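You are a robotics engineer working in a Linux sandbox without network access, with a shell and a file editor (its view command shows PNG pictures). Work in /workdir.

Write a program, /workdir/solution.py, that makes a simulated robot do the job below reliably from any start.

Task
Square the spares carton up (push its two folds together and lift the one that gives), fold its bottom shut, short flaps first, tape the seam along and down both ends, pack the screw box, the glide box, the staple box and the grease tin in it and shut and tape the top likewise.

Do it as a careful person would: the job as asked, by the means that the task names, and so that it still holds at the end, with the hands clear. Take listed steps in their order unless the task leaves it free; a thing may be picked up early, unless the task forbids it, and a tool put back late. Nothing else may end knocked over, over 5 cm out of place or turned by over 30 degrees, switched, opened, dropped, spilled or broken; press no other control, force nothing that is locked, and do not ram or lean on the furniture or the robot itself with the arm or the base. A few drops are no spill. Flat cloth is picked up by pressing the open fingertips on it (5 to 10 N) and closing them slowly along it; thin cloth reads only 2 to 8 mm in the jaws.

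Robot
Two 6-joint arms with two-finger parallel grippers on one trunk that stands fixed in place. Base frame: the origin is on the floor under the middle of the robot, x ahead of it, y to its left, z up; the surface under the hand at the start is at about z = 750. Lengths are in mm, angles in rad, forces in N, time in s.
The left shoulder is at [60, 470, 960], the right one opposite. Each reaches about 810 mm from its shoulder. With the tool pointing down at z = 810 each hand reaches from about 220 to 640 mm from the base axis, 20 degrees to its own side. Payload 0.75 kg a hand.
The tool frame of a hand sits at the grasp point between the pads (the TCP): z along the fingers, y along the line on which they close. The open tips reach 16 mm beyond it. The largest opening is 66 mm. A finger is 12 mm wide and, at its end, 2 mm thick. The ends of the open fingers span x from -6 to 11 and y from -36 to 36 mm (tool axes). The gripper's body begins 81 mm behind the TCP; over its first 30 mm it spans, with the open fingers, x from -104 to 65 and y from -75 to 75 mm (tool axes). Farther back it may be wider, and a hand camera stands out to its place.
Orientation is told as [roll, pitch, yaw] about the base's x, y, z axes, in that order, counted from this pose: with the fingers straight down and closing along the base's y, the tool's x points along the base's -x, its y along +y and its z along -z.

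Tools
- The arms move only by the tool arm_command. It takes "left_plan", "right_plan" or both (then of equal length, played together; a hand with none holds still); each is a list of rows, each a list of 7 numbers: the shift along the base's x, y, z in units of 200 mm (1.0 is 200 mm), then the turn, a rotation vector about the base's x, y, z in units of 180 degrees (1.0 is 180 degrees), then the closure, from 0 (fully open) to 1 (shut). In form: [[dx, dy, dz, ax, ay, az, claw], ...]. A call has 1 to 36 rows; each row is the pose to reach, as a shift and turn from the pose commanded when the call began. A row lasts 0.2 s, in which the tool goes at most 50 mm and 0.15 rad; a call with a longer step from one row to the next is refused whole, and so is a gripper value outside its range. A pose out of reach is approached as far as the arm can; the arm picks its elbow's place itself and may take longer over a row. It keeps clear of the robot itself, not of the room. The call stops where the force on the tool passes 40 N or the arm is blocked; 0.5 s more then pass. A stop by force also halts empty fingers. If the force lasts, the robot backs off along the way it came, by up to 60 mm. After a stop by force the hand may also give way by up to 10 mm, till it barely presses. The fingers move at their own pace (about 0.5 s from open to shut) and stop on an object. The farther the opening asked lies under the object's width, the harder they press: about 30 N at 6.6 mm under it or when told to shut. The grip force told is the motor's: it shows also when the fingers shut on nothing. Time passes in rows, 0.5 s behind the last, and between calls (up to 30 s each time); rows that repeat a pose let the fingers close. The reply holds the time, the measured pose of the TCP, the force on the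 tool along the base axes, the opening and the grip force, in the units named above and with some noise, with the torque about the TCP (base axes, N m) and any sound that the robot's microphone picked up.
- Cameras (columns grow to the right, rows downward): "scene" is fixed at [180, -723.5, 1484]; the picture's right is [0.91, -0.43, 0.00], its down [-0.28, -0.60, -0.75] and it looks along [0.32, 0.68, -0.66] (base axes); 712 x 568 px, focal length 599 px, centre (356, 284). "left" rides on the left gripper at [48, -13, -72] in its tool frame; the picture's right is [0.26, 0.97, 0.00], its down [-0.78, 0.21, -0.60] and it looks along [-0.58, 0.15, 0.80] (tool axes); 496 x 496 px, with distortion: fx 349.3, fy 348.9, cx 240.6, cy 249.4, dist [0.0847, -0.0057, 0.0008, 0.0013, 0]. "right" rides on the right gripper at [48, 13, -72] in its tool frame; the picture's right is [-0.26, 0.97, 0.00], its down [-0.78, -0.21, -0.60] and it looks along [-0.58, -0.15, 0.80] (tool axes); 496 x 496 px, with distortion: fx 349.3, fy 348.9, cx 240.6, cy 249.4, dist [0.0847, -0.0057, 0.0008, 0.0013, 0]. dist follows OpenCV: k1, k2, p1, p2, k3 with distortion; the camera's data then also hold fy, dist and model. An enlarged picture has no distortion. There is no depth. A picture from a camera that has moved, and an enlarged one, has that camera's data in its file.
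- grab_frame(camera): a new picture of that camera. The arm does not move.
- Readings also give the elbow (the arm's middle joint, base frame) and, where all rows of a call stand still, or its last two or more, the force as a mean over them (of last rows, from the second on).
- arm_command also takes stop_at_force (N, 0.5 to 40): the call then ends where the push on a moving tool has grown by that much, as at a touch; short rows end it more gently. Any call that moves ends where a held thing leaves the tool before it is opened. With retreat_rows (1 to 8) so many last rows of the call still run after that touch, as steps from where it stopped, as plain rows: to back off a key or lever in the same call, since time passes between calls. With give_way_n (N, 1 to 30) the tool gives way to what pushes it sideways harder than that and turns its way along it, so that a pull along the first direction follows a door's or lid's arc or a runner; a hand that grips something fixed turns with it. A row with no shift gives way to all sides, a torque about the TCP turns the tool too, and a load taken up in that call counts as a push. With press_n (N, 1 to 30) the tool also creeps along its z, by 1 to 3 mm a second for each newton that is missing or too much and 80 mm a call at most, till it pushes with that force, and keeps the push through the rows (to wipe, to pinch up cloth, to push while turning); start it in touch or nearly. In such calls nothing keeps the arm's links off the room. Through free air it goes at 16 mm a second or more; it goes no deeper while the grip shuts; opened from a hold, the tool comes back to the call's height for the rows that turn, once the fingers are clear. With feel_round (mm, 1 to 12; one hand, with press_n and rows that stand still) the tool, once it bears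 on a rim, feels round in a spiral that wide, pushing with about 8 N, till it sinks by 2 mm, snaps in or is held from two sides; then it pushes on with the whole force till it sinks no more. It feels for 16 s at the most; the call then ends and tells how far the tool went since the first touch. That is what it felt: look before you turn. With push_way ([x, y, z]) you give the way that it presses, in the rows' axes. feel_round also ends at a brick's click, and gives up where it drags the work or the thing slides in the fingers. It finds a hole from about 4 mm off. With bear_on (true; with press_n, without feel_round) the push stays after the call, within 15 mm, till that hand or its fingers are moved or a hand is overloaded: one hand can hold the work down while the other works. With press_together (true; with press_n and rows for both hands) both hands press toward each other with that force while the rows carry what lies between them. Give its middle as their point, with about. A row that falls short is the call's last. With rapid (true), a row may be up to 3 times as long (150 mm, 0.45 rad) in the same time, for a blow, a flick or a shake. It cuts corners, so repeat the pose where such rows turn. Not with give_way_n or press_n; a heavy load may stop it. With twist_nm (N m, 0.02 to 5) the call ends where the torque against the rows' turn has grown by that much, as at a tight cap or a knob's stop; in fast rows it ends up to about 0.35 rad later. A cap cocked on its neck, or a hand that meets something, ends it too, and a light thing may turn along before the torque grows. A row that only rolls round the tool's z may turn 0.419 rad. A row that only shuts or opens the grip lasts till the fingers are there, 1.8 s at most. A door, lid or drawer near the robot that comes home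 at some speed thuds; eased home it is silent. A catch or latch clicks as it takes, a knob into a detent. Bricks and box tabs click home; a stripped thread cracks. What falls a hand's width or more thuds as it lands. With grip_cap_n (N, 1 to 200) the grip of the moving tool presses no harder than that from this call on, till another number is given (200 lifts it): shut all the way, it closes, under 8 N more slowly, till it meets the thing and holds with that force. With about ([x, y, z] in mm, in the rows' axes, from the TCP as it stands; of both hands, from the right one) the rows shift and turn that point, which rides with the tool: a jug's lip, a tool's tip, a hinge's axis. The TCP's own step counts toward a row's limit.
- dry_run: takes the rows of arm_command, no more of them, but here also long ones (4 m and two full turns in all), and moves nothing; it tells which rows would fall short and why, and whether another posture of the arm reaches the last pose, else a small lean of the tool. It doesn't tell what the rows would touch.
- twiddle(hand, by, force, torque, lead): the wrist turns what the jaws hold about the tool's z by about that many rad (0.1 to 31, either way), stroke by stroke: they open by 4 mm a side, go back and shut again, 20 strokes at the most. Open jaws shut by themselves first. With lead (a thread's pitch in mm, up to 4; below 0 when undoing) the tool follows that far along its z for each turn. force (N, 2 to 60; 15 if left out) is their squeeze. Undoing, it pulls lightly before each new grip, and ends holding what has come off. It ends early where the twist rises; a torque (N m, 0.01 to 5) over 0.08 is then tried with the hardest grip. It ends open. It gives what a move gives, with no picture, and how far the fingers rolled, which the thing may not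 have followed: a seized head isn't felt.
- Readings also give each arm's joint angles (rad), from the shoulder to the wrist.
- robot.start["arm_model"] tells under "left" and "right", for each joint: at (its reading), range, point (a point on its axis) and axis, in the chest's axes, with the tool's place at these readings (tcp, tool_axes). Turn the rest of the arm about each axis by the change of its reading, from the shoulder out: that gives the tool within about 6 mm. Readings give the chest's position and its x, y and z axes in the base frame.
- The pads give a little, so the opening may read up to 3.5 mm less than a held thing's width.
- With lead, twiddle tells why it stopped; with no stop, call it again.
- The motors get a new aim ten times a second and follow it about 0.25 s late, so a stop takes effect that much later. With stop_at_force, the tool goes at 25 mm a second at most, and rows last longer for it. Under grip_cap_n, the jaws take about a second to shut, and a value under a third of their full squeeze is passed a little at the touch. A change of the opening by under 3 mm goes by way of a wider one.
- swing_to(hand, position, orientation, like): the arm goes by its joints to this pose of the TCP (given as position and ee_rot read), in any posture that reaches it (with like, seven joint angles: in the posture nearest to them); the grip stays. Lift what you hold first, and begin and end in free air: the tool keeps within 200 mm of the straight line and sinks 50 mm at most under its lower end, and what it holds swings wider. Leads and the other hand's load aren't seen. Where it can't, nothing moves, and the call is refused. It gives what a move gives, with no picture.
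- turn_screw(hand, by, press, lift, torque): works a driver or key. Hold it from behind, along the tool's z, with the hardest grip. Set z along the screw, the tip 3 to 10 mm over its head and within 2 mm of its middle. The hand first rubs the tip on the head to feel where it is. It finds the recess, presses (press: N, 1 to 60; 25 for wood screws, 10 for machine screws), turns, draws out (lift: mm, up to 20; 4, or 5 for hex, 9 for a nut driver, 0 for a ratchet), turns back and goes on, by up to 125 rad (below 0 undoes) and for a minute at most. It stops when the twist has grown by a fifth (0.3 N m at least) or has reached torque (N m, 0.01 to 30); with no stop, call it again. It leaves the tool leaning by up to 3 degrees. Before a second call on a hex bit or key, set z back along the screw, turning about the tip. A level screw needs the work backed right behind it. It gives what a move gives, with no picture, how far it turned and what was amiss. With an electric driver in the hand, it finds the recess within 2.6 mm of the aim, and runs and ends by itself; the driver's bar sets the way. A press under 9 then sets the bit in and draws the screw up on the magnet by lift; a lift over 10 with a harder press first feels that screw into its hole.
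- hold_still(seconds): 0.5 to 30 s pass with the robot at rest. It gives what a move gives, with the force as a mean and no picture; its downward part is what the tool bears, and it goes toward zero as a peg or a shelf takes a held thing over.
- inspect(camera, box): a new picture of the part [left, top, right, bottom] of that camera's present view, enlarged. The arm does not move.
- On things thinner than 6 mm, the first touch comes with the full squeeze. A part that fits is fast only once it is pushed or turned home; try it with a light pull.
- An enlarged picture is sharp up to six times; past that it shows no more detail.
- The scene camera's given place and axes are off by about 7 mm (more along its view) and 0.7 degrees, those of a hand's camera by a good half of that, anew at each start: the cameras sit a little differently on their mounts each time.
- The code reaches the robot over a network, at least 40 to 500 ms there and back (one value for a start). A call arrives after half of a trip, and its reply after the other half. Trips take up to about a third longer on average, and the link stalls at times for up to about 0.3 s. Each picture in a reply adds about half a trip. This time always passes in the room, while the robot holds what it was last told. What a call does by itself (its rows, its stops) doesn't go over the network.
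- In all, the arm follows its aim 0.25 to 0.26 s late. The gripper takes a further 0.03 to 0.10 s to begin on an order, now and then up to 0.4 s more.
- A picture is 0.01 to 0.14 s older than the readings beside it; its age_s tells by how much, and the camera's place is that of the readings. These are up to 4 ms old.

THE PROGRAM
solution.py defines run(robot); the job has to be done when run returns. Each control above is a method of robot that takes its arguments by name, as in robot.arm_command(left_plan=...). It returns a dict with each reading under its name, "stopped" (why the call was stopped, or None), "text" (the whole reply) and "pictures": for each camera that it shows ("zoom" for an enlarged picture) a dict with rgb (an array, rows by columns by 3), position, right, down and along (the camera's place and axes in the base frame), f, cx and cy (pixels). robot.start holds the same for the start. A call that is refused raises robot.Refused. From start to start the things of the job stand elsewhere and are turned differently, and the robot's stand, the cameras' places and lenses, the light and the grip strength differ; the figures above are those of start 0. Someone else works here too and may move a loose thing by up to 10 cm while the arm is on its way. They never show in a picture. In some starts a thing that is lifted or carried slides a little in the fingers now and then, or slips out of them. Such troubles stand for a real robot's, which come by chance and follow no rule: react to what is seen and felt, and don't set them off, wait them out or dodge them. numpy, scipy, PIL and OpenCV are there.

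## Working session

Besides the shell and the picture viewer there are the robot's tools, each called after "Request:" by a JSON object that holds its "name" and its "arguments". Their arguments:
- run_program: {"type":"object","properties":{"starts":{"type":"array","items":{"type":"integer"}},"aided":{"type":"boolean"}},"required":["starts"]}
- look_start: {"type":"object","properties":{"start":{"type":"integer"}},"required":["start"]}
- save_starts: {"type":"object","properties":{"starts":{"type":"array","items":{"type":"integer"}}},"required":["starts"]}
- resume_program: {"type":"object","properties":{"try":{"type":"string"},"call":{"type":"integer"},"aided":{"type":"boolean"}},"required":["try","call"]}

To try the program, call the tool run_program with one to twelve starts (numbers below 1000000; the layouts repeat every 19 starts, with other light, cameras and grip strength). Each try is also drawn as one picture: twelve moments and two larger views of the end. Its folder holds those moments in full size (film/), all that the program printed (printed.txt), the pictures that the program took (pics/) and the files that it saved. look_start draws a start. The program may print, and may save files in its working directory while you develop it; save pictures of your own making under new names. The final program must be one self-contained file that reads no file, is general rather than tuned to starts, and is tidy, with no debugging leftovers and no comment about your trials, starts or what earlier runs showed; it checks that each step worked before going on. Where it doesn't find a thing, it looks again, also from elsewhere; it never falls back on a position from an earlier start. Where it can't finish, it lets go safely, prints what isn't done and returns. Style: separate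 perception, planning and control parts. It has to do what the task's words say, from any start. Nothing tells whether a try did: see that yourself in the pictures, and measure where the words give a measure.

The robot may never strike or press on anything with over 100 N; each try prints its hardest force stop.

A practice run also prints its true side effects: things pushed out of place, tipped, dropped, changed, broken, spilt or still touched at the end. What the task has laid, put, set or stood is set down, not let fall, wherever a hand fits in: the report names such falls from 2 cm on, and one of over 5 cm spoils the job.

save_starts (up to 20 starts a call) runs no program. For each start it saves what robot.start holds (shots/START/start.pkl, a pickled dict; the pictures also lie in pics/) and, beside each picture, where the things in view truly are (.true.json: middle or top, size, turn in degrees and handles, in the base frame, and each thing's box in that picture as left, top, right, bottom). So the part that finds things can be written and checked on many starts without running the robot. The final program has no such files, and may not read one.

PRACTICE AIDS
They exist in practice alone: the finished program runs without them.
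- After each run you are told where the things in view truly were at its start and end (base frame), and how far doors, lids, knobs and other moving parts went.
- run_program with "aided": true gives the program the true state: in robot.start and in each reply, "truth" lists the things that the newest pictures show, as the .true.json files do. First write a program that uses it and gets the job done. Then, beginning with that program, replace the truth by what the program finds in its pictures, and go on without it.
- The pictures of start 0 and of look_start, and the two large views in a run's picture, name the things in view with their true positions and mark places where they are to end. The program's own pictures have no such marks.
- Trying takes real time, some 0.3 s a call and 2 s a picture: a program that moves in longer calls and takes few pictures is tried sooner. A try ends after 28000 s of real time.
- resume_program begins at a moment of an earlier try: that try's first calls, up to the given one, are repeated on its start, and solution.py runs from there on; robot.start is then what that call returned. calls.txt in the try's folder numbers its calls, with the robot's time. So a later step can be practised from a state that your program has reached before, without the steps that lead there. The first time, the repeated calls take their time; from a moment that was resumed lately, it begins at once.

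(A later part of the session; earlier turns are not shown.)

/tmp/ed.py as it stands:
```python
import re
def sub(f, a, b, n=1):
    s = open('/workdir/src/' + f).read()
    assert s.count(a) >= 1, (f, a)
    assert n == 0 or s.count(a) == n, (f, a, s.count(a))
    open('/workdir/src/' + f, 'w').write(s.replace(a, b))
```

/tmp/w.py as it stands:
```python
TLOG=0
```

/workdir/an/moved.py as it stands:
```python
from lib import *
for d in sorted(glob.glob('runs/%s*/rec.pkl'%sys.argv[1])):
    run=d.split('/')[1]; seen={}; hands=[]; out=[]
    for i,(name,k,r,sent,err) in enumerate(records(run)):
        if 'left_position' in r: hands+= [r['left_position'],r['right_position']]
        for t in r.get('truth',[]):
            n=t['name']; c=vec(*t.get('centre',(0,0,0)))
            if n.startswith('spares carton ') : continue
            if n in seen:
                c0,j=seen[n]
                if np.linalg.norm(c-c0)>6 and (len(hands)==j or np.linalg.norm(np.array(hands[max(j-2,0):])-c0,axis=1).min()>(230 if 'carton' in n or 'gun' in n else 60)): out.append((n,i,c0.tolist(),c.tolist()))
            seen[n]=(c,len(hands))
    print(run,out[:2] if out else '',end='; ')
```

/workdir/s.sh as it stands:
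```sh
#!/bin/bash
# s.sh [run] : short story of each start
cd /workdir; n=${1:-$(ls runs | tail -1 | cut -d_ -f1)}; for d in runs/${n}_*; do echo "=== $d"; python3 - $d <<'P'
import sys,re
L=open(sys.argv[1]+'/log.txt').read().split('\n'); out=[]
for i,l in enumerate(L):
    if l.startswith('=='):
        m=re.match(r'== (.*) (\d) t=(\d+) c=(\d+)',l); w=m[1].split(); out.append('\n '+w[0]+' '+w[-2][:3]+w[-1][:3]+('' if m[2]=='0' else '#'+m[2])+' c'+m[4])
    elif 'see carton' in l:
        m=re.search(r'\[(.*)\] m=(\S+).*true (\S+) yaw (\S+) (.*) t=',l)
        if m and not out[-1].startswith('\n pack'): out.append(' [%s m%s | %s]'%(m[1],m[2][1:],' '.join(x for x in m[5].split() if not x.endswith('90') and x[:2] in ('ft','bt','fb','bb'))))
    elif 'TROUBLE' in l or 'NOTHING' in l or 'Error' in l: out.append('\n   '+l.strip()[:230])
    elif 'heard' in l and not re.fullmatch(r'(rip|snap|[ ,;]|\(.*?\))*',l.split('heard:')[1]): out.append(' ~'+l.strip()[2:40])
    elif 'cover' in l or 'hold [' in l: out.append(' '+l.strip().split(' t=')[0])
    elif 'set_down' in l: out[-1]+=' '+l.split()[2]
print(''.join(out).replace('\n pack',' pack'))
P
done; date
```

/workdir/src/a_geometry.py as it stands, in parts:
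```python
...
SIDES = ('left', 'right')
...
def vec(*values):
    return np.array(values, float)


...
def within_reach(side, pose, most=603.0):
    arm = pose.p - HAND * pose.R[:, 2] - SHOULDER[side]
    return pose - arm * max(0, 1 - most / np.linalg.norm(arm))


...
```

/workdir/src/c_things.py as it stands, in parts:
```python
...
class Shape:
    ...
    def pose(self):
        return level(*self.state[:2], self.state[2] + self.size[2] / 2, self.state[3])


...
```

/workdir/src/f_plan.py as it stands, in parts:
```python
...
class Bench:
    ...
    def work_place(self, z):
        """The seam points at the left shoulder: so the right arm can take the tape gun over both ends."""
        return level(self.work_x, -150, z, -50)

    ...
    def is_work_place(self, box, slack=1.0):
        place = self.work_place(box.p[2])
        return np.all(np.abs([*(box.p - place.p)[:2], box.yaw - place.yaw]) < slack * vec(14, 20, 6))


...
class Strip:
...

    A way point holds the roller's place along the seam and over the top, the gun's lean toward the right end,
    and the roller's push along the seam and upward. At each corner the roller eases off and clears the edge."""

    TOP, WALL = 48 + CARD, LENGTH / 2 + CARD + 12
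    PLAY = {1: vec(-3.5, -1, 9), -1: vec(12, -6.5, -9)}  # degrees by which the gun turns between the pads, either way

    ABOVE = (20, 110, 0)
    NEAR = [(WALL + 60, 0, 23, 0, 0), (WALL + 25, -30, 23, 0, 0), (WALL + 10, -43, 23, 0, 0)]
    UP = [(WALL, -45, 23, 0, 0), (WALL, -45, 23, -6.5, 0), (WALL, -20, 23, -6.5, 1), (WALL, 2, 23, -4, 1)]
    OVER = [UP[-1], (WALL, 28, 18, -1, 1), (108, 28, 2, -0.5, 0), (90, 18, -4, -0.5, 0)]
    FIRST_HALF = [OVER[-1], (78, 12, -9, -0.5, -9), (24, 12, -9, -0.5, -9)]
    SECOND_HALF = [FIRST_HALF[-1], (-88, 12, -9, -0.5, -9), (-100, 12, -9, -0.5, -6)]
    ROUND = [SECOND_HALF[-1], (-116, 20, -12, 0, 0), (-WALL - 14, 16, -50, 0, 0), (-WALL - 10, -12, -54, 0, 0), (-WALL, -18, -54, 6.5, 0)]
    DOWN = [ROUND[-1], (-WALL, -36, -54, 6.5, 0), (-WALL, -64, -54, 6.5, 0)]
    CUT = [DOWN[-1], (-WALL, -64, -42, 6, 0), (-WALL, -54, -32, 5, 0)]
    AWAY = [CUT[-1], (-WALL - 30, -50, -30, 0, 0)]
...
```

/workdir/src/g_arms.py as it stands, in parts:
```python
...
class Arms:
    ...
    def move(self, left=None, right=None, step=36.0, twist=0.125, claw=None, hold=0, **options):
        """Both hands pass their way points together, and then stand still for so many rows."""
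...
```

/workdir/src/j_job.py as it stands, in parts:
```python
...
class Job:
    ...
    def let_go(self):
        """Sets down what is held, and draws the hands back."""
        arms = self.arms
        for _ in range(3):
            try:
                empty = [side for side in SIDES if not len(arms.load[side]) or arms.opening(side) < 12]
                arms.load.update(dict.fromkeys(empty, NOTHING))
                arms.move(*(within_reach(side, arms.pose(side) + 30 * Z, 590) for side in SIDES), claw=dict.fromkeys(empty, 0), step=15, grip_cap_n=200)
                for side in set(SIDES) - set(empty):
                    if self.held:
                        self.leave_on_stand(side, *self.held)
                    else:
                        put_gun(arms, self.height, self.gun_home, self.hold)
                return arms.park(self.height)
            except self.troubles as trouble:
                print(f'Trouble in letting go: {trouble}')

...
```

```bash
cd /workdir && sed -i "s/if n.startswith('spares carton ') : continue/if n not in ITEMS and n not in ('red tape gun','spares carton','picking tray'): continue/; s/print(run,out\[:2\] if out else '',end='; ')/out and print(run,out[:3])/" an/moved.py && ./py an/moved.py 0[78] | cut -c1-300; grep -n 'grease' runs/074_start6/log.txt | cut -c1-150; sed -n 240,252p runs/074_start6/calls.txt | cut -c1-100;  grep -n '==' runs/074_start6/log.txt | sed -n 6,10p
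```

```text
074_start3 [('screw box', 567, [328.0, -169.0, 773.0], [319.0, -171.0, 773.0]), ('glide box', 567, [286.0, -99.0, 785.0], [277.0, -100.0, 785.0]), ('staple box', 567, [288.0, -100.0, 826.0], [279.0, -102.0, 826.0])]
074_start6 [('grease tin', 249, [453.0, 54.0, 777.0], [448.0, 69.0, 774.0]), ('screw box', 489, [403.0, -166.0, 773.0], [387.0, -171.0, 773.0]), ('glide box', 489, [359.0, -101.0, 785.0], [344.0, -104.0, 785.0])]
077_start2 [('spares carton', 136, [277.0, -216.0, 874.0], [299.0, -192.0, 874.0])]
078_start13 [('spares carton', 197, [357.0, -172.0, 874.0], [343.0, -165.0, 874.0]), ('red tape gun', 257, [561.0, -261.0, 1043.0], [552.0, -244.0, 1043.0])]
078_start9 [('red tape gun', 197, [459.0, -312.0, 1043.0], [453.0, -303.0, 1043.0])]
079_start13 [('screw box', 513, [397.0, -173.0, 773.0], [384.0, -178.0, 773.0]), ('glide box', 513, [349.0, -106.0, 785.0], [339.0, -110.0, 785.0]), ('staple box', 513, [350.0, -111.0, 826.0], [339.0, -115.0, 826.0])]
079_start18 [('screw box', 484, [373.0, -162.0, 773.0], [365.0, -169.0, 773.0]), ('glide box', 484, [326.0, -100.0, 785.0], [319.0, -105.0, 785.0]), ('staple box', 484, [328.0, -106.0, 826.0], [321.0, -111.0, 826.0])]
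7:    disc grease tin [450,58,753,1] m=0.91 d=0.4 | true 450,55,774 yaw 166
105:== pack the grease tin 0 t=826 c=415
106:    see grease tin [447,77,752,1] m=0.79 d=0.8 | true 447,74,774 yaw 165 t=829 c=417
107:    conf grease tin [448,77,752,139] m=0.81 d=0.4 | true 447,74,774 yaw 165 t=832 c=419
109:    see grease tin [126,-3,831,-95] m=0.93 d=0.8 | true 125,-1,853 yaw 116 t=862 c=439
110:    conf grease tin [126,-3,832,-91] m=0.88 d=0.3 | true 125,-1,853 yaw 116 t=865 c=441
240 546.0 s arm_command
241 547.7 s swing_to
242 549.4 s swing_to
243 555.6 s arm_command
244 556.6 s arm_command
245 557.6 s arm_command
246 558.4 s arm_command
247 560.5 s arm_command
248 567.7 s arm_command
249 570.8 s arm_command
250 573.5 s arm_command
251 574.5 s arm_command
252 574.6 s grab_frame
30:== fold the bottom shut 1 t=283 c=128
33:== fold the bottom shut 2 t=330 c=147
36:== tape the bottom 0 t=348 c=158
69:== lay it on its side 0 t=488 c=219
72:== stand it upright 0 t=540 c=239
```

```bash
cd /workdir && cat > /tmp/e.py <<'E'
from ed import sub
sub('f_plan.py','''        place = self.work_place(box.p[2])
        return np.all(np.abs([*(box.p - place.p)[:2], box.yaw - place.yaw]) < slack * vec(14, 20, 6))''','''        """Its room for the gun counts too: that sticks out beyond the right end, toward the tall things."""
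        place = self.work_place(box.p[2])
        room_lost = max(0, (box @ (300 * X) - place @ (300 * X))[0])
        return np.all(np.abs([*(box.p - place.p)[:2], box.yaw - place.yaw, room_lost]) < slack * vec(14, 20, 6, 20))''')
sub('f_plan.py',"[(WALL + 60, 0, 23, 0, 0), (WALL + 25, -30","[(WALL + 42, 0, 23, 0, 0), (WALL + 25, -30")
sub('j_job.py','''        for _ in range(3):
            try:''','''        for count in range(4):
            try:''')
sub('j_job.py','''                arms.move(*(within_reach(side, arms.pose(side) + 30 * Z, 590) for side in SIDES), claw''','''                arms.move(*(within_reach(side, arms.pose(side) + vec(-15 * count, 0, 30), 590) for side in SIDES), claw''')
E
./py /tmp/e.py; ./b.sh dev/spy.py /tmp/w.py && echo built
```

```text
built
```

Request:
{"name": "run_program", "arguments": {"starts": [39,45,42,43,46,49], "aided": true}}

```text
start 39: the program ran to its end; ended at 1072 s after 571 calls; force stops 0; side effects: none; picture: runs/082_start39/film.png
truly, at the start (base frame, mm): spares carton middle [429.0, -150.0, 752.0], turned -90.0 degrees; screw box middle [361.0, 214.0, 771.0], turned -26.0 degrees; spares carton inside top [387.0, -150.0, 828.0], turned -90.0 degrees; glide box middle [489.0, 268.0, 781.0], turned -26.0 degrees; staple box middle [445.0, 176.0, 768.0], turned -26.0 degrees; grease tin middle [406.0, 308.0, 774.0], turned -26.0 degrees; spares carton back wall middle [429.0, -300.0, 761.0], turned to 178.0 degrees (shut 90.0, open 0.0); spares carton back bottom flap middle [343.0, -300.0, 761.0], turned to 0.0 degrees (shut 90.0, open 0.0); spares carton left wall middle [429.0, -115.0, 758.0], turned to 2.0 degrees (shut 90.0, open 0.0); spares carton front bottom flap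 middle [343.0, -150.0, 752.0], turned to 0.0 degrees (shut 90.0, open 0.0); spares carton back top flap middle [516.0, -300.0, 761.0], turned to 0.0 degrees (shut 90.0, open 0.0); spares carton right wall middle [429.0, -335.0, 754.0], turned to 2.0 degrees (shut 90.0, open 0.0); spares carton left bottom flap middle [347.0, -115.0, 758.0], turned to 0.0 degrees (shut 90.0, open 0.0); spares carton front top flap middle [516.0, -150.0, 752.0], turned to 0.0 degrees (shut 90.0, open 0.0); spares carton left top flap middle [512.0, -115.0, 758.0], turned to 0.0 degrees (shut 90.0, open 0.0); spares carton right bottom flap middle [347.0, -335.0, 754.0], turned to -0.0 degrees (shut 90.0, open 0.0)
truly, at the end (base frame, mm): spares carton middle [452.0, -100.0, 800.0], turned -55.0 degrees; spares carton right top flap middle [432.0, -208.0, 844.0], turned to 90.1 degrees (shut 90.0, open 0.0); spares carton back top flap middle [361.0, -171.0, 848.0], turned to 90.1 degrees (shut 90.0, open 0.0); spares carton front top flap middle [421.0, -122.0, 848.0], turned to 90.3 degrees (shut 90.0, open 0.0)
truly, parts that move: spares carton back wall turns from 90 (shut) to 0 (open) degrees: 178 at the start, 45 to 178 on the way, 92.6 at the end; spares carton back bottom flap turns from 90 (shut) to 0 (open) degrees: 0 at the start, 0 to 90.3 on the way, 90 at the end; spares carton left wall turns from 90 (shut) to 0 (open) degrees: 2 at the start, 2 to 135 on the way, 87.4 at the end; spares carton front bottom flap turns from 90 (shut) to 0 (open) degrees: 0 at the start, 0 to 90.3 on the way, 90 at the end; spares carton back top flap turns from 90 (shut) to 0 (open) degrees: 0 at the start, -40.4 to 90.3 on the way, 90.1 at the end; spares carton right wall turns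 from 90 (shut) to 0 (open) degrees: 2 at the start, 2 to 135 on the way, 87.4 at the end; spares carton left bottom flap turns from 90 (shut) to 0 (open) degrees: 0 at the start, 0 to 156.6 on the way, 89.7 at the end; spares carton front top flap turns from 90 (shut) to 0 (open) degrees: 0 at the start, -43.8 to 90.3 on the way, 90.3 at the end
The carton is packed, shut and taped.

start 45: the program ran to its end; ended at 1153 s after 566 calls; force stops 0; side effects: none; picture: runs/082_start45/film.png
truly, at the start (base frame, mm): screw box middle [350.0, 132.0, 771.0], turned 9.0 degrees; spares carton inside top [348.0, -211.0, 828.0], turned -97.0 degrees; glide box middle [426.0, 248.0, 781.0], turned 9.0 degrees; staple box middle [441.0, 147.0, 768.0], turned 9.0 degrees; grease tin middle [335.0, 234.0, 774.0], turned 9.0 degrees; spares carton left wall middle [394.0, -182.0, 758.0], turned to 2.0 degrees (shut 90.0, open 0.0); spares carton left bottom flap middle [312.0, -171.0, 758.0], turned to 0.0 degrees (shut 90.0, open 0.0); spares carton front bottom flap middle [304.0, -206.0, 752.0], turned to 0.0 degrees (shut 90.0, open 0.0); spares carton left top flap middle [476.0, -193.0, 758.0], turned to 0.0 degrees (shut 90.0, open 0.0); spares carton front top flap middle [475.0, -228.0, 752.0], turned to 0.0 degrees (shut 90.0, open 0.0); spares carton back wall middle [370.0, -366.0, 761.0], turned to 178.0 degrees (shut 90.0, open 0.0); spares carton back bottom flap middle [284.0, -354.0, 761.0], turned to 0.0 degrees (shut 90.0, open 0.0); spares carton back top flap middle [456.0, -377.0, 761.0], turned to 0.0 degrees (shut 90.0, open 0.0); spares carton right wall middle [366.0, -401.0, 754.0], turned to 2.0 degrees (shut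 90.0, open 0.0); picking tray middle [388.0, 190.0, 757.0], turned 9.0 degrees; spares carton right bottom flap middle [284.0, -390.0, 754.0], turned to -0.0 degrees (shut 90.0, open 0.0)
truly, at the end (base frame, mm): spares carton middle [411.0, -102.0, 800.0], turned -54.0 degrees; spares carton right top flap middle [393.0, -210.0, 844.0], turned to 90.1 degrees (shut 90.0, open 0.0); spares carton front top flap middle [380.0, -125.0, 848.0], turned to 90.3 degrees (shut 90.0, open 0.0); spares carton back top flap middle [321.0, -175.0, 848.0], turned to 90.1 degrees (shut 90.0, open 0.0)
truly, parts that move: spares carton left wall turns from 90 (shut) to 0 (open) degrees: 2 at the start, 2 to 135 on the way, 87.5 at the end; spares carton left bottom flap turns from 90 (shut) to 0 (open) degrees: 0 at the start, 0 to 155.2 on the way, 89.7 at the end; spares carton front bottom flap turns from 90 (shut) to 0 (open) degrees: 0 at the start, 0 to 90.3 on the way, 90 at the end; spares carton left top flap turns from 90 (shut) to 0 (open) degrees: 0 at the start, 0 to 92 on the way, 90 at the end; spares carton front top flap turns from 90 (shut) to 0 (open) degrees: 0 at the start, -39.1 to 90.3 on the way, 90.3 at the end; spares carton back wall turns from 90 (shut) to 0 (open) degrees: 178 at the start, 45 to 178 on the way, 92.5 at the end; spares carton back bottom flap turns from 90 (shut) to 0 (open) degrees: 0 at the start, 0 to 90.3 on the way, 90 at the end; spares carton back top flap turns from 90 (shut) to 0 (open) degrees: 0 at the start, -41.9 to 90.3 on the way, 90.1 at the end
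The carton is packed, shut and taped.

start 42: the program ran to its end; ended at 1073 s after 569 calls; force stops 0; side effects: none; picture: runs/082_start42/film.png
truly, at the start (base frame, mm): spares carton middle [407.0, -150.0, 752.0], turned -100.0 degrees; screw box middle [355.0, 193.0, 771.0], turned -11.0 degrees; spares carton inside top [365.0, -143.0, 828.0], turned -100.0 degrees; glide box middle [465.0, 278.0, 781.0], turned -11.0 degrees; staple box middle [446.0, 178.0, 768.0], turned -11.0 degrees; grease tin middle [375.0, 296.0, 774.0], turned -11.0 degrees; spares carton left bottom flap middle [332.0, -101.0, 758.0], turned to 0.0 degrees (shut 90.0, open 0.0); spares carton front bottom flap middle [322.0, -135.0, 752.0], turned to 0.0 degrees (shut 90.0, open 0.0); spares carton left wall middle [413.0, -116.0, 758.0], turned to 2.0 degrees (shut 90.0, open 0.0); spares carton back bottom flap middle [295.0, -282.0, 761.0], turned to 0.0 degrees (shut 90.0, open 0.0); spares carton left top flap middle [494.0, -131.0, 758.0], turned to 0.0 degrees (shut 90.0, open 0.0); spares carton front top flap middle [492.0, -166.0, 752.0], turned to 0.0 degrees (shut 90.0, open 0.0); spares carton back wall middle [379.0, -298.0, 761.0], turned to 178.0 degrees (shut 90.0, open 0.0); spares carton right bottom flap middle [292.0, -317.0, 754.0], turned to -0.0 degrees (shut 90.0, open 0.0); spares carton right wall middle [373.0, -332.0, 754.0], turned to 2.0 degrees (shut 90.0, open 0.0); spares carton back top flap middle [464.0, -313.0, 761.0], turned to 0.0 degrees (shut 90.0, open 0.0)
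truly, at the end (base frame, mm): spares carton middle [432.0, -104.0, 800.0], turned -54.0 degrees; spares carton right top flap middle [414.0, -211.0, 844.0], turned to 90.3 degrees (shut 90.0, open 0.0); spares carton back top flap middle [341.0, -175.0, 848.0], turned to 90.1 degrees (shut 90.0, open 0.0); spares carton front top flap middle [401.0, -127.0, 848.0], turned to 90.3 degrees (shut 90.0, open 0.0)
truly, parts that move: spares carton left bottom flap turns from 90 (shut) to 0 (open) degrees: 0 at the start, 0 to 154.3 on the way, 89.7 at the end; spares carton front bottom flap turns from 90 (shut) to 0 (open) degrees: 0 at the start, 0 to 90.3 on the way, 90 at the end; spares carton left wall turns from 90 (shut) to 0 (open) degrees: 2 at the start, 2 to 135 on the way, 88.6 at the end; spares carton back bottom flap turns from 90 (shut) to 0 (open) degrees: 0 at the start, -0.3 to 90.3 on the way, 90 at the end; spares carton left top flap turns from 90 (shut) to 0 (open) degrees: 0 at the start, 0 to 92.1 on the way, 90 at the end; spares carton front top flap turns from 90 (shut) to 0 (open) degrees: 0 at the start, -40.4 to 90.3 on the way, 90.3 at the end; spares carton back wall turns from 90 (shut) to 0 (open) degrees: 178 at the start, 45 to 178 on the way, 91.4 at the end; spares carton right bottom flap turns from 90 (shut) to 0 (open) degrees: -0 at the start, -0 to 157.3 on the way, 89.7 at the end
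The carton is packed, shut and taped.

start 43: the program ran to its end; ended at 1083 s after 561 calls; force stops 0; side effects: none; picture: runs/082_start43/film.png
truly, at the start (base frame, mm): spares carton middle [445.0, -66.0, 752.0], turned -93.0 degrees; screw box middle [484.0, 350.0, 771.0], turned -180.0 degrees; spares carton inside top [403.0, -64.0, 828.0], turned -93.0 degrees; glide box middle [393.0, 246.0, 781.0], turned -180.0 degrees; staple box middle [392.0, 348.0, 768.0], turned -180.0 degrees; grease tin middle [485.0, 246.0, 774.0], turned -180.0 degrees; spares carton left bottom flap middle [364.0, -26.0, 758.0], turned to 0.0 degrees (shut 90.0, open 0.0); spares carton front bottom flap middle [359.0, -61.0, 752.0], turned to 0.0 degrees (shut 90.0, open 0.0); spares carton left wall middle [447.0, -31.0, 758.0], turned to 2.0 degrees (shut 90.0, open 0.0); spares carton back bottom flap middle [351.0, -211.0, 761.0], turned to 0.0 degrees (shut 90.0, open 0.0); spares carton back wall middle [437.0, -215.0, 761.0], turned to 178.0 degrees (shut 90.0, open 0.0); spares carton right bottom flap middle [353.0, -246.0, 754.0], turned to -0.0 degrees (shut 90.0, open 0.0); spares carton left top flap middle [529.0, -35.0, 758.0], turned to 0.0 degrees (shut 90.0, open 0.0); spares carton front top flap middle [531.0, -70.0, 752.0], turned to 0.0 degrees (shut 90.0, open 0.0); spares carton right wall middle [435.0, -251.0, 754.0], turned to 2.0 degrees (shut 90.0, open 0.0); spares carton back top flap middle [523.0, -220.0, 761.0], turned to 0.0 degrees (shut 90.0, open 0.0)
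truly, at the end (base frame, mm): spares carton middle [439.0, -107.0, 800.0], turned -54.0 degrees; spares carton right top flap middle [422.0, -216.0, 844.0], turned to 90.1 degrees (shut 90.0, open 0.0); spares carton back top flap middle [350.0, -181.0, 848.0], turned to 90.0 degrees (shut 90.0, open 0.0); spares carton front top flap middle [409.0, -130.0, 848.0], turned to 90.3 degrees (shut 90.0, open 0.0)
truly, parts that move: spares carton left bottom flap turns from 90 (shut) to 0 (open) degrees: 0 at the start, 0 to 157 on the way, 89.7 at the end; spares carton front bottom flap turns from 90 (shut) to 0 (open) degrees: 0 at the start, -0.2 to 90.3 on the way, 90 at the end; spares carton left wall turns from 90 (shut) to 0 (open) degrees: 2 at the start, 2 to 135 on the way, 87.4 at the end; spares carton back bottom flap turns from 90 (shut) to 0 (open) degrees: 0 at the start, -0.9 to 90.3 on the way, 90 at the end; spares carton back wall turns from 90 (shut) to 0 (open) degrees: 178 at the start, 45 to 178 on the way, 92.6 at the end; spares carton right bottom flap turns from 90 (shut) to 0 (open) degrees: -0 at the start, -0 to 158.1 on the way, 89.7 at the end; spares carton left top flap turns from 90 (shut) to 0 (open) degrees: 0 at the start, 0 to 92.1 on the way, 90 at the end; spares carton front top flap turns from 90 (shut) to 0 (open) degrees: 0 at the start, -42 to 90.3 on the way, 90.3 at the end
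The carton is packed, shut and taped.

start 46: the program ran to its end; ended at 1147 s after 566 calls; force stops 0; side effects: none; picture: runs/082_start46/film.png
truly, at the start (base frame, mm): spares carton middle [393.0, -140.0, 752.0], turned -91.0 degrees; screw box middle [427.0, 107.0, 771.0], turned 98.0 degrees; spares carton inside top [351.0, -140.0, 828.0], turned -91.0 degrees; glide box middle [311.0, 182.0, 781.0], turned 98.0 degrees; staple box middle [412.0, 197.0, 768.0], turned 98.0 degrees; grease tin middle [325.0, 91.0, 774.0], turned 98.0 degrees; spares carton left wall middle [393.0, -105.0, 758.0], turned to 2.0 degrees (shut 90.0, open 0.0); spares carton back wall middle [390.0, -290.0, 761.0], turned to 178.0 degrees (shut 90.0, open 0.0); spares carton front bottom flap middle [306.0, -139.0, 752.0], turned to 0.0 degrees (shut 90.0, open 0.0); spares carton left bottom flap middle [311.0, -104.0, 758.0], turned to 0.0 degrees (shut 90.0, open 0.0); spares carton back bottom flap middle [304.0, -289.0, 761.0], turned to 0.0 degrees (shut 90.0, open 0.0); spares carton front top flap middle [479.0, -142.0, 752.0], turned to 0.0 degrees (shut 90.0, open 0.0); spares carton left top flap middle [476.0, -107.0, 758.0], turned to 0.0 degrees (shut 90.0, open 0.0); spares carton back top flap middle [476.0, -292.0, 761.0], turned to 0.0 degrees (shut 90.0, open 0.0); spares carton right wall middle [390.0, -326.0, 754.0], turned to 2.0 degrees (shut 90.0, open 0.0); spares carton right bottom flap middle [307.0, -324.0, 754.0], turned to -0.0 degrees (shut 90.0, open 0.0)
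truly, at the end (base frame, mm): spares carton middle [419.0, -110.0, 800.0], turned -56.0 degrees; spares carton right top flap middle [397.0, -217.0, 844.0], turned to 90.6 degrees (shut 90.0, open 0.0); spares carton front top flap middle [387.0, -131.0, 848.0], turned to 90.3 degrees (shut 90.0, open 0.0); spares carton back top flap middle [327.0, -179.0, 848.0], turned to 90.1 degrees (shut 90.0, open 0.0)
truly, parts that move: spares carton left wall turns from 90 (shut) to 0 (open) degrees: 2 at the start, 2 to 135 on the way, 87.5 at the end; spares carton back wall turns from 90 (shut) to 0 (open) degrees: 178 at the start, 45 to 178 on the way, 92.5 at the end; spares carton front bottom flap turns from 90 (shut) to 0 (open) degrees: 0 at the start, 0 to 90.3 on the way, 90 at the end; spares carton left bottom flap turns from 90 (shut) to 0 (open) degrees: 0 at the start, 0 to 160 on the way, 89.7 at the end; spares carton back bottom flap turns from 90 (shut) to 0 (open) degrees: 0 at the start, 0 to 90.3 on the way, 90 at the end; spares carton front top flap turns from 90 (shut) to 0 (open) degrees: 0 at the start, -36.4 to 90.3 on the way, 90.3 at the end; spares carton left top flap turns from 90 (shut) to 0 (open) degrees: 0 at the start, 0 to 92.1 on the way, 90 at the end; spares carton back top flap turns from 90 (shut) to 0 (open) degrees: 0 at the start, -42.2 to 90.3 on the way, 90.1 at the end
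The carton is packed, shut and taped.

start 49: the program ran to its end; ended at 282 s after 118 calls; force stops 0; side effects: carton is still touched; carton front bottom is still touched; picture: runs/082_start49/film.png
truly, at the start (base frame, mm): spares carton middle [370.0, -106.0, 752.0], turned -92.0 degrees; screw box middle [384.0, 136.0, 771.0], turned 96.0 degrees; spares carton inside top [328.0, -105.0, 828.0], turned -92.0 degrees; glide box middle [270.0, 216.0, 781.0], turned 96.0 degrees; staple box middle [372.0, 227.0, 768.0], turned 96.0 degrees; grease tin middle [280.0, 125.0, 774.0], turned 96.0 degrees; picking tray middle [327.0, 176.0, 757.0], turned 96.0 degrees; spares carton front bottom flap middle [284.0, -104.0, 752.0], turned to 0.0 degrees (shut 90.0, open 0.0); spares carton left bottom flap middle [289.0, -69.0, 758.0], turned to 0.0 degrees (shut 90.0, open 0.0); spares carton back bottom flap middle [280.0, -253.0, 761.0], turned to 0.0 degrees (shut 90.0, open 0.0); spares carton left wall middle [371.0, -71.0, 758.0], turned to 2.0 degrees (shut 90.0, open 0.0); spares carton back wall middle [366.0, -256.0, 761.0], turned to 178.0 degrees (shut 90.0, open 0.0); spares carton left top flap middle [454.0, -73.0, 758.0], turned to 0.0 degrees (shut 90.0, open 0.0); spares carton front top flap middle [457.0, -109.0, 752.0], turned to 0.0 degrees (shut 90.0, open 0.0); spares carton back top flap middle [452.0, -258.0, 761.0], turned to 0.0 degrees (shut 90.0, open 0.0); cross-head screwdriver middle [566.0, 150.0, 764.0], turned -95.0 degrees
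truly, at the end (base frame, mm): spares carton middle [236.0, -191.0, 809.0], turned -70.0 degrees; screw box middle [384.0, 136.0, 771.0], turned 96.0 degrees; glide box middle [270.0, 216.0, 781.0], turned 96.0 degrees; staple box middle [372.0, 227.0, 768.0], turned 96.0 degrees; grease tin middle [280.0, 125.0, 774.0], turned 96.0 degrees; spares carton back wall middle [308.0, -235.0, 937.0], turned to 108.4 degrees (shut 90.0, open 0.0); spares carton back bottom flap middle [234.0, -267.0, 968.0], turned to 0.0 degrees (shut 90.0, open 0.0); spares carton back top flap middle [383.0, -204.0, 907.0], turned to -1.1 degrees (shut 90.0, open 0.0); carton leaflet middle [670.0, -260.0, 963.0], turned -90.0 degrees; spares carton right wall middle [310.0, -317.0, 857.0], turned to 71.6 degrees (shut 90.0, open 0.0); spares carton right bottom flap middle [238.0, -347.0, 886.0], turned to -0.0 degrees (shut 90.0, open 0.0); spares carton left wall middle [235.0, -109.0, 890.0], turned to 71.6 degrees (shut 90.0, open 0.0)
truly, parts that move: spares carton front bottom flap turns from 90 (shut) to 0 (open) degrees: 0 at the start, 0 to 0.4 on the way, 0.4 at the end; spares carton left bottom flap turns from 90 (shut) to 0 (open) degrees: 0 at the start, 0 to 0 on the way, 0 at the end; spares carton back bottom flap turns from 90 (shut) to 0 (open) degrees: 0 at the start, 0 to 0 on the way, 0 at the end; spares carton left wall turns from 90 (shut) to 0 (open) degrees: 2 at the start, 2 to 135 on the way, 71.6 at the end; spares carton back wall turns from 90 (shut) to 0 (open) degrees: 178 at the start, 45 to 178 on the way, 108.4 at the end; spares carton left top flap turns from 90 (shut) to 0 (open) degrees: 0 at the start, 0 to 2.1 on the way, 1.3 at the end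; spares carton front top flap turns from 90 (shut) to 0 (open) degrees: 0 at the start, 0 to 9 on the way, 1.5 at the end; spares carton back top flap turns from 90 (shut) to 0 (open) degrees: 0 at the start, -1.4 to 0 on the way, -1.1 at the end
Trouble on try 1 to stand it bottom up: the carton was not found
Trouble on try 2 to stand it bottom up: the carton was not found
Trouble on try 3 to stand it bottom up: the carton was not found
Not done: stand it bottom up, place it for folding, fold the bottom shut, tape the bottom, lay it on its side, stand it upright, place it for packing, open its flaps wide, pack the glide box, pack the screw box, pack the staple box, pack the grease tin, fold the top shut, tape the top
```

```bash
cd /workdir && ./s.sh | sed 's/\[[-0-9]*,[-0-9]*,7[45][0-9],/[/g'
```

```text
=== runs/082_start39

 find thethi c0 [-90,2,0,0,0,0 m.86 | ]
 square carup c33 [-90,78,0,-2,0,0 m.92 | ]
 stand botup c61 [-88,90,0,-1,0,0 m.91 | ]
 place forfol c80 [-50,89,-1,-2,0,-1 m.93 | ]
 fold botshu c99 [-48,87,90,90,0,-1 m.81 | ] [-50,87,88,88,48,46 m.95 | bbf49 fbf47]
 tape thebot c141 hold [-196.7, 34.6, -7.9] [1.5, -4.2, 0.4] [-50,88,88,88,47,45 m.91 | bbf49 fbf47] [-50,87,90,90,90,90 m.92 | ] cover [1.0, 1.0, 1.0]
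 lay itssid c204 [-87,92,0,-3,1,1 m.89 | ]
 stand itupr c224 [-89,93,0,-2,2,1 m.84 | ]
 place forpac c243 [-52,93,-3,-3,1,0 m.83 | ]
 open flawid c254 [-55,93,-4,-3,-20,-17 m.84 | btf-17 ftf-19] pack glibox c263 -0.8 -2.9 pack scrbox c307 -2.8 -3.0 pack stabox c352 -0.7 -2.5 pack gretin c401 -2.7 -4.5
 fold topshu c448 [-55,92,90,90,-21,-17 m.88 | btf-17 ftf-20] [-55,92,70,88,47,47 m.87 | btf48 ftf48]
 tape thetop c506 hold [-202.8, 34.3, -11.2] [-0.6, -2.4, 0.0] [-55,93,72,88,46,47 m.85 | btf48 ftf48] [-55,93,90,90,90,90 m.83 | ] cover [1.0, 1.0, 1.0]
=== runs/082_start42

 find thethi c0 [-101,2,0,0,0,0 m.83 | ]
 square carup c33 [-90,78,0,-2,0,0 m.85 | ]
 stand botup c61 [-89,91,0,-1,0,1 m.92 | ]
 place forfol c79 [-49,88,0,-1,0,0 m.93 | ]
 fold botshu c98 [-50,87,91,90,-1,0 m.88 | ] [-52,89,88,88,47,45 m.91 | fbf47 bbf48]
 tape thebot c140 hold [-202.4, 35.1, -10.9] [1.5, -2.4, 0.3] [-52,89,88,88,47,45 m.88 | fbf47 bbf48] [-52,88,90,90,90,90 m.84 | ] cover [1.0, 1.0, 1.0]
 lay itssid c202 [-87,91,0,-3,1,1 m.84 | ]
 stand itupr c222 [-89,92,0,-2,1,1 m.80 | ]
 place forpac c241 [-51,92,-4,-5,0,1 m.82 | ]
 open flawid c253 [-53,91,-4,-4,-19,-17 m.82 | ftf-18 btf-18] pack glibox c262 -1.6 -4.0 pack scrbox c307 0.2 -1.7 pack stabox c352 -0.5 1.0 pack gretin c397 -0.6 -8.5
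 fold topshu c442 [-54,91,90,90,-20,-18 m.89 | ftf-17 btf-18] [-54,91,74,88,44,47 m.86 | ftf45 btf48]
 tape thetop c504 hold [-202.3, 33.9, -13.0] [0.1, -0.9, 0.9] [-54,91,73,88,35,47 m.81 | ftf45 btf48] [-54,91,90,90,90,90 m.75 | ] cover [1.0, 1.0, 1.0]
=== runs/082_start43

 find thethi c0 [-93,2,0,0,0,0 m.88 | ]
 square carup c33 [-90,78,1,-2,0,3 m.97 | ]
 stand botup c59 [-88,90,-1,0,1,0 m.92 | ]
 place forfol c78 [-49,88,-1,-1,0,0 m.94 | ]
 fold botshu c97 [-49,87,90,90,-1,0 m.82 | ] [-50,87,88,88,48,47 m.92 | fbf47 bbf48]
 tape thebot c135 hold [-201.4, 33.2, -14.9] [4.1, 0.4, 0.0] [-50,87,88,88,49,46 m.91 | fbf47 bbf48] [-50,87,90,90,90,90 m.89 | ] cover [1.0, 1.0, 1.0]
 lay itssid c197 [-86,92,0,-2,1,0 m.89 | ]
 stand itupr c217 [-89,93,-1,0,1,2 m.84 | ]
 place forpac c236 [-53,92,-2,-1,0,1 m.85 | ]
 open flawid c248 [-53,92,-3,-2,-18,-17 m.85 | ftf-18 btf-18] pack glibox c257 -1.4 -0.5 pack scrbox c302 -3.5 -2.9 pack stabox c347 -2.7 -0.1 pack gretin c392 -2.7 -4.6
 fold topshu c437 [-53,93,90,90,-19,-17 m.84 | ftf-18 btf-18] [-54,92,72,88,48,47 m.86 | ftf49 btf49]
 tape thetop c495 hold [-202.1, 34.3, -12.6] [-0.7, -1.6, -0.1] [-54,92,73,88,46,47 m.85 | ftf49 btf49] [-54,92,90,90,90,90 m.84 | ] cover [1.0, 1.0, 1.0]
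=== runs/082_start45

 find thethi c0 [-98,2,0,0,0,0 m.84 | ]
 square carup c33 [-93,78,0,-1,0,2 m.91 | ]
 stand botup c61 [-86,88,-1,0,0,1 m.94 | ]
 place forfol c80 [-50,89,-1,0,-1,2 m.90 | ]
 fold botshu c99 [-45,88,90,90,0,2 m.88 | ] [-47,88,88,88,47,47 m.96 | fbf48 bbf48]
 tape thebot c137 hold [-200.0, 33.1, -10.3] [-2.4, -3.6, -1.3] [-47,88,88,88,50,47 m.91 | fbf48 bbf48] [-46,88,90,90,90,90 m.92 | ] cover [1.0, 1.0, 1.0]
 lay itssid c199 [-86,92,0,-2,2,3 m.92 | ]
 stand itupr c219 [-89,92,-1,-1,1,1 m.85 | ]
 place forpac c238 [-53,93,-3,-3,0,1 m.84 | ]
 open flawid c250 [-54,92,-4,-3,-17,-17 m.84 | ftf-17 btf-18] pack glibox c259 -0.4 -0.8 pack scrbox c304 -0.4 -1.0 pack stabox c349 -1.4 0.8 pack gretin c394 -2.6 -3.5
 fold topshu c440 [-54,93,90,90,-18,-17 m.83 | ftf-17 btf-18] [-54,92,72,88,47,49 m.89 | ftf49 btf50]
 tape thetop c502 hold [-201.6, 35.4, -11.3] [5.5, -2.7, -0.3] [-54,93,73,88,47,48 m.86 | ftf49 btf50] [-54,92,90,90,90,90 m.83 | ] cover [1.0, 1.0, 1.0]
=== runs/082_start46

 find thethi c0 [-91,3,0,0,0,0 m.82 | ]
 square carup c33 [-90,78,-1,-2,-2,1 m.81 | ]
 stand botup c60 [-88,92,-3,-2,0,0 m.88 | ]
 place forfol c79 [-49,88,-2,-2,-1,0 m.90 | ]
 fold botshu c98 [-48,87,90,90,-2,0 m.85 | ] [-50,87,88,88,48,45 m.88 | fbf48 bbf49]
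 tape thebot c140 hold [-200.5, 34.9, -11.3] [4.0, 0.3, 0.8] [-51,87,88,88,47,45 m.91 | fbf48 bbf49] [-51,87,90,90,90,90 m.83 | ] cover [1.0, 1.0, 1.0]
 lay itssid c202 [-86,92,0,-4,0,2 m.78 | ]
 stand itupr c222 [-89,93,-2,-3,1,1 m.80 | ]
 place forpac c241 [-53,92,-6,-6,-1,1 m.79 | ]
 open flawid c252 [-54,92,-6,-6,-17,-19 m.81 | ftf-16 btf-18] pack glibox c261 0.5 0.7 pack scrbox c306 6.1 1.3 pack stabox c349 3.5 8.0 pack gretin c391 -7.3 -2.7
 fold topshu c436 [-56,92,90,90,-17,-18 m.86 | ftf-15 btf-18] [-56,92,70,88,46,48 m.83 | ftf49 btf50]
 tape thetop c498 hold [-203.3, 37.0, -7.4] [-1.4, -2.7, -0.5] [-56,92,72,88,46,48 m.85 | ftf49 btf50] [-57,92,90,90,90,90 m.69 | ] [-56,92,90,90,90,89 m.76 | ] cover [1.0, 1.0, 1.0]
=== runs/082_start49

 find thethi c0 [-91,2,0,0,0,0 m.74 | ] [-91,2,0,0,0,0 m.72 | ]
 square carup c36 [-90,78,-1,-2,-1,0 m.86 | ]
 stand botup c63
   see NOTHING carton [-70,78,0,0,0,0] m=0.00 d=0.0 So t=182 c=82
   see NOTHING carton [-70,78,0,0,0,0] m=0.00 d=0.0 So t=187 c=85
   see NOTHING carton [-70,78,0,0,0,0] m=0.00 d=0.0 So t=194 c=88
   see NOTHING carton [-70,78,0,0,0,0] m=0.00 d=0.0 So t=215 c=94
   see NOTHING carton [-70,78,0,0,0,0] m=0.00 d=0.0 So t=220 c=97
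   see NOTHING carton [-70,78,0,0,0,0] m=0.00 d=0.0 So t=228 c=100
   see NOTHING carton [-70,78,0,0,0,0] m=0.00 d=0.0 So t=249 c=106
   see NOTHING carton [-70,78,0,0,0,0] m=0.00 d=0.0 So t=254 c=109
   see NOTHING carton [-70,78,0,0,0,0] m=0.00 d=0.0 So t=261 c=112
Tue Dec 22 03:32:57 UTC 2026
```

```bash
cd /workdir && cp -r src old/src_082 && ls runs | tail -8 && ls runs/082_start49 | head -50 && wc -l src/*.py && cat b.sh s.sh
```

```text
080_start7
081_start7
082_start39
082_start42
082_start43
082_start45
082_start46
082_start49
calls.txt
film
film.png
log.txt
pics
printed.txt
rec.pkl
solution.py
start.pkl
state_0.pkl
state_36.pkl
state_63.pkl
v01_lift_fold.jpg
v02_overbend.jpg
v03_carry.jpg
  171 src/a_geometry.py
  217 src/b_camera.py
  310 src/c_things.py
   49 src/e_ways.py
  299 src/f_plan.py
  153 src/g_arms.py
   57 src/h_eyes.py
  234 src/i_moves.py
  217 src/j_job.py
 1707 total
#!/bin/bash
cd /workdir; cat src/*.py dev/dbg.py "$@" > solution.py; python3 -m py_compile solution.py
#!/bin/bash
# s.sh [run] : short story of each start
cd /workdir; n=${1:-$(ls runs | tail -1 | cut -d_ -f1)}; for d in runs/${n}_*; do echo "=== $d"; python3 - $d <<'P'
import sys,re
L=open(sys.argv[1]+'/log.txt').read().split('\n'); out=[]
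for i,l in enumerate(L):
    if l.startswith('=='):
        m=re.match(r'== (.*) (\d) t=(\d+) c=(\d+)',l); w=m[1].split(); out.append('\n '+w[0]+' '+w[-2][:3]+w[-1][:3]+('' if m[2]=='0' else '#'+m[2])+' c'+m[4])
    elif 'see carton' in l:
        m=re.search(r'\[(.*)\] m=(\S+).*true (\S+) yaw (\S+) (.*) t=',l)
        if m and not out[-1].startswith('\n pack'): out.append(' [%s m%s | %s]'%(m[1],m[2][1:],' '.join(x for x in m[5].split() if not x.endswith('90') and x[:2] in ('ft','bt','fb','bb'))))
    elif 'TROUBLE' in l or 'NOTHING' in l or 'Error' in l: out.append('\n   '+l.strip()[:230])
    elif 'heard' in l and not re.fullmatch(r'(rip|snap|[ ,;]|\(.*?\))*',l.split('heard:')[1]): out.append(' ~'+l.strip()[2:40])
    elif 'cover' in l or 'hold [' in l: out.append(' '+l.strip().split(' t=')[0])
    elif 'set_down' in l: out[-1]+=' '+l.split()[2]
print(''.join(out).replace('\n pack',' pack'))
P
done; date
```

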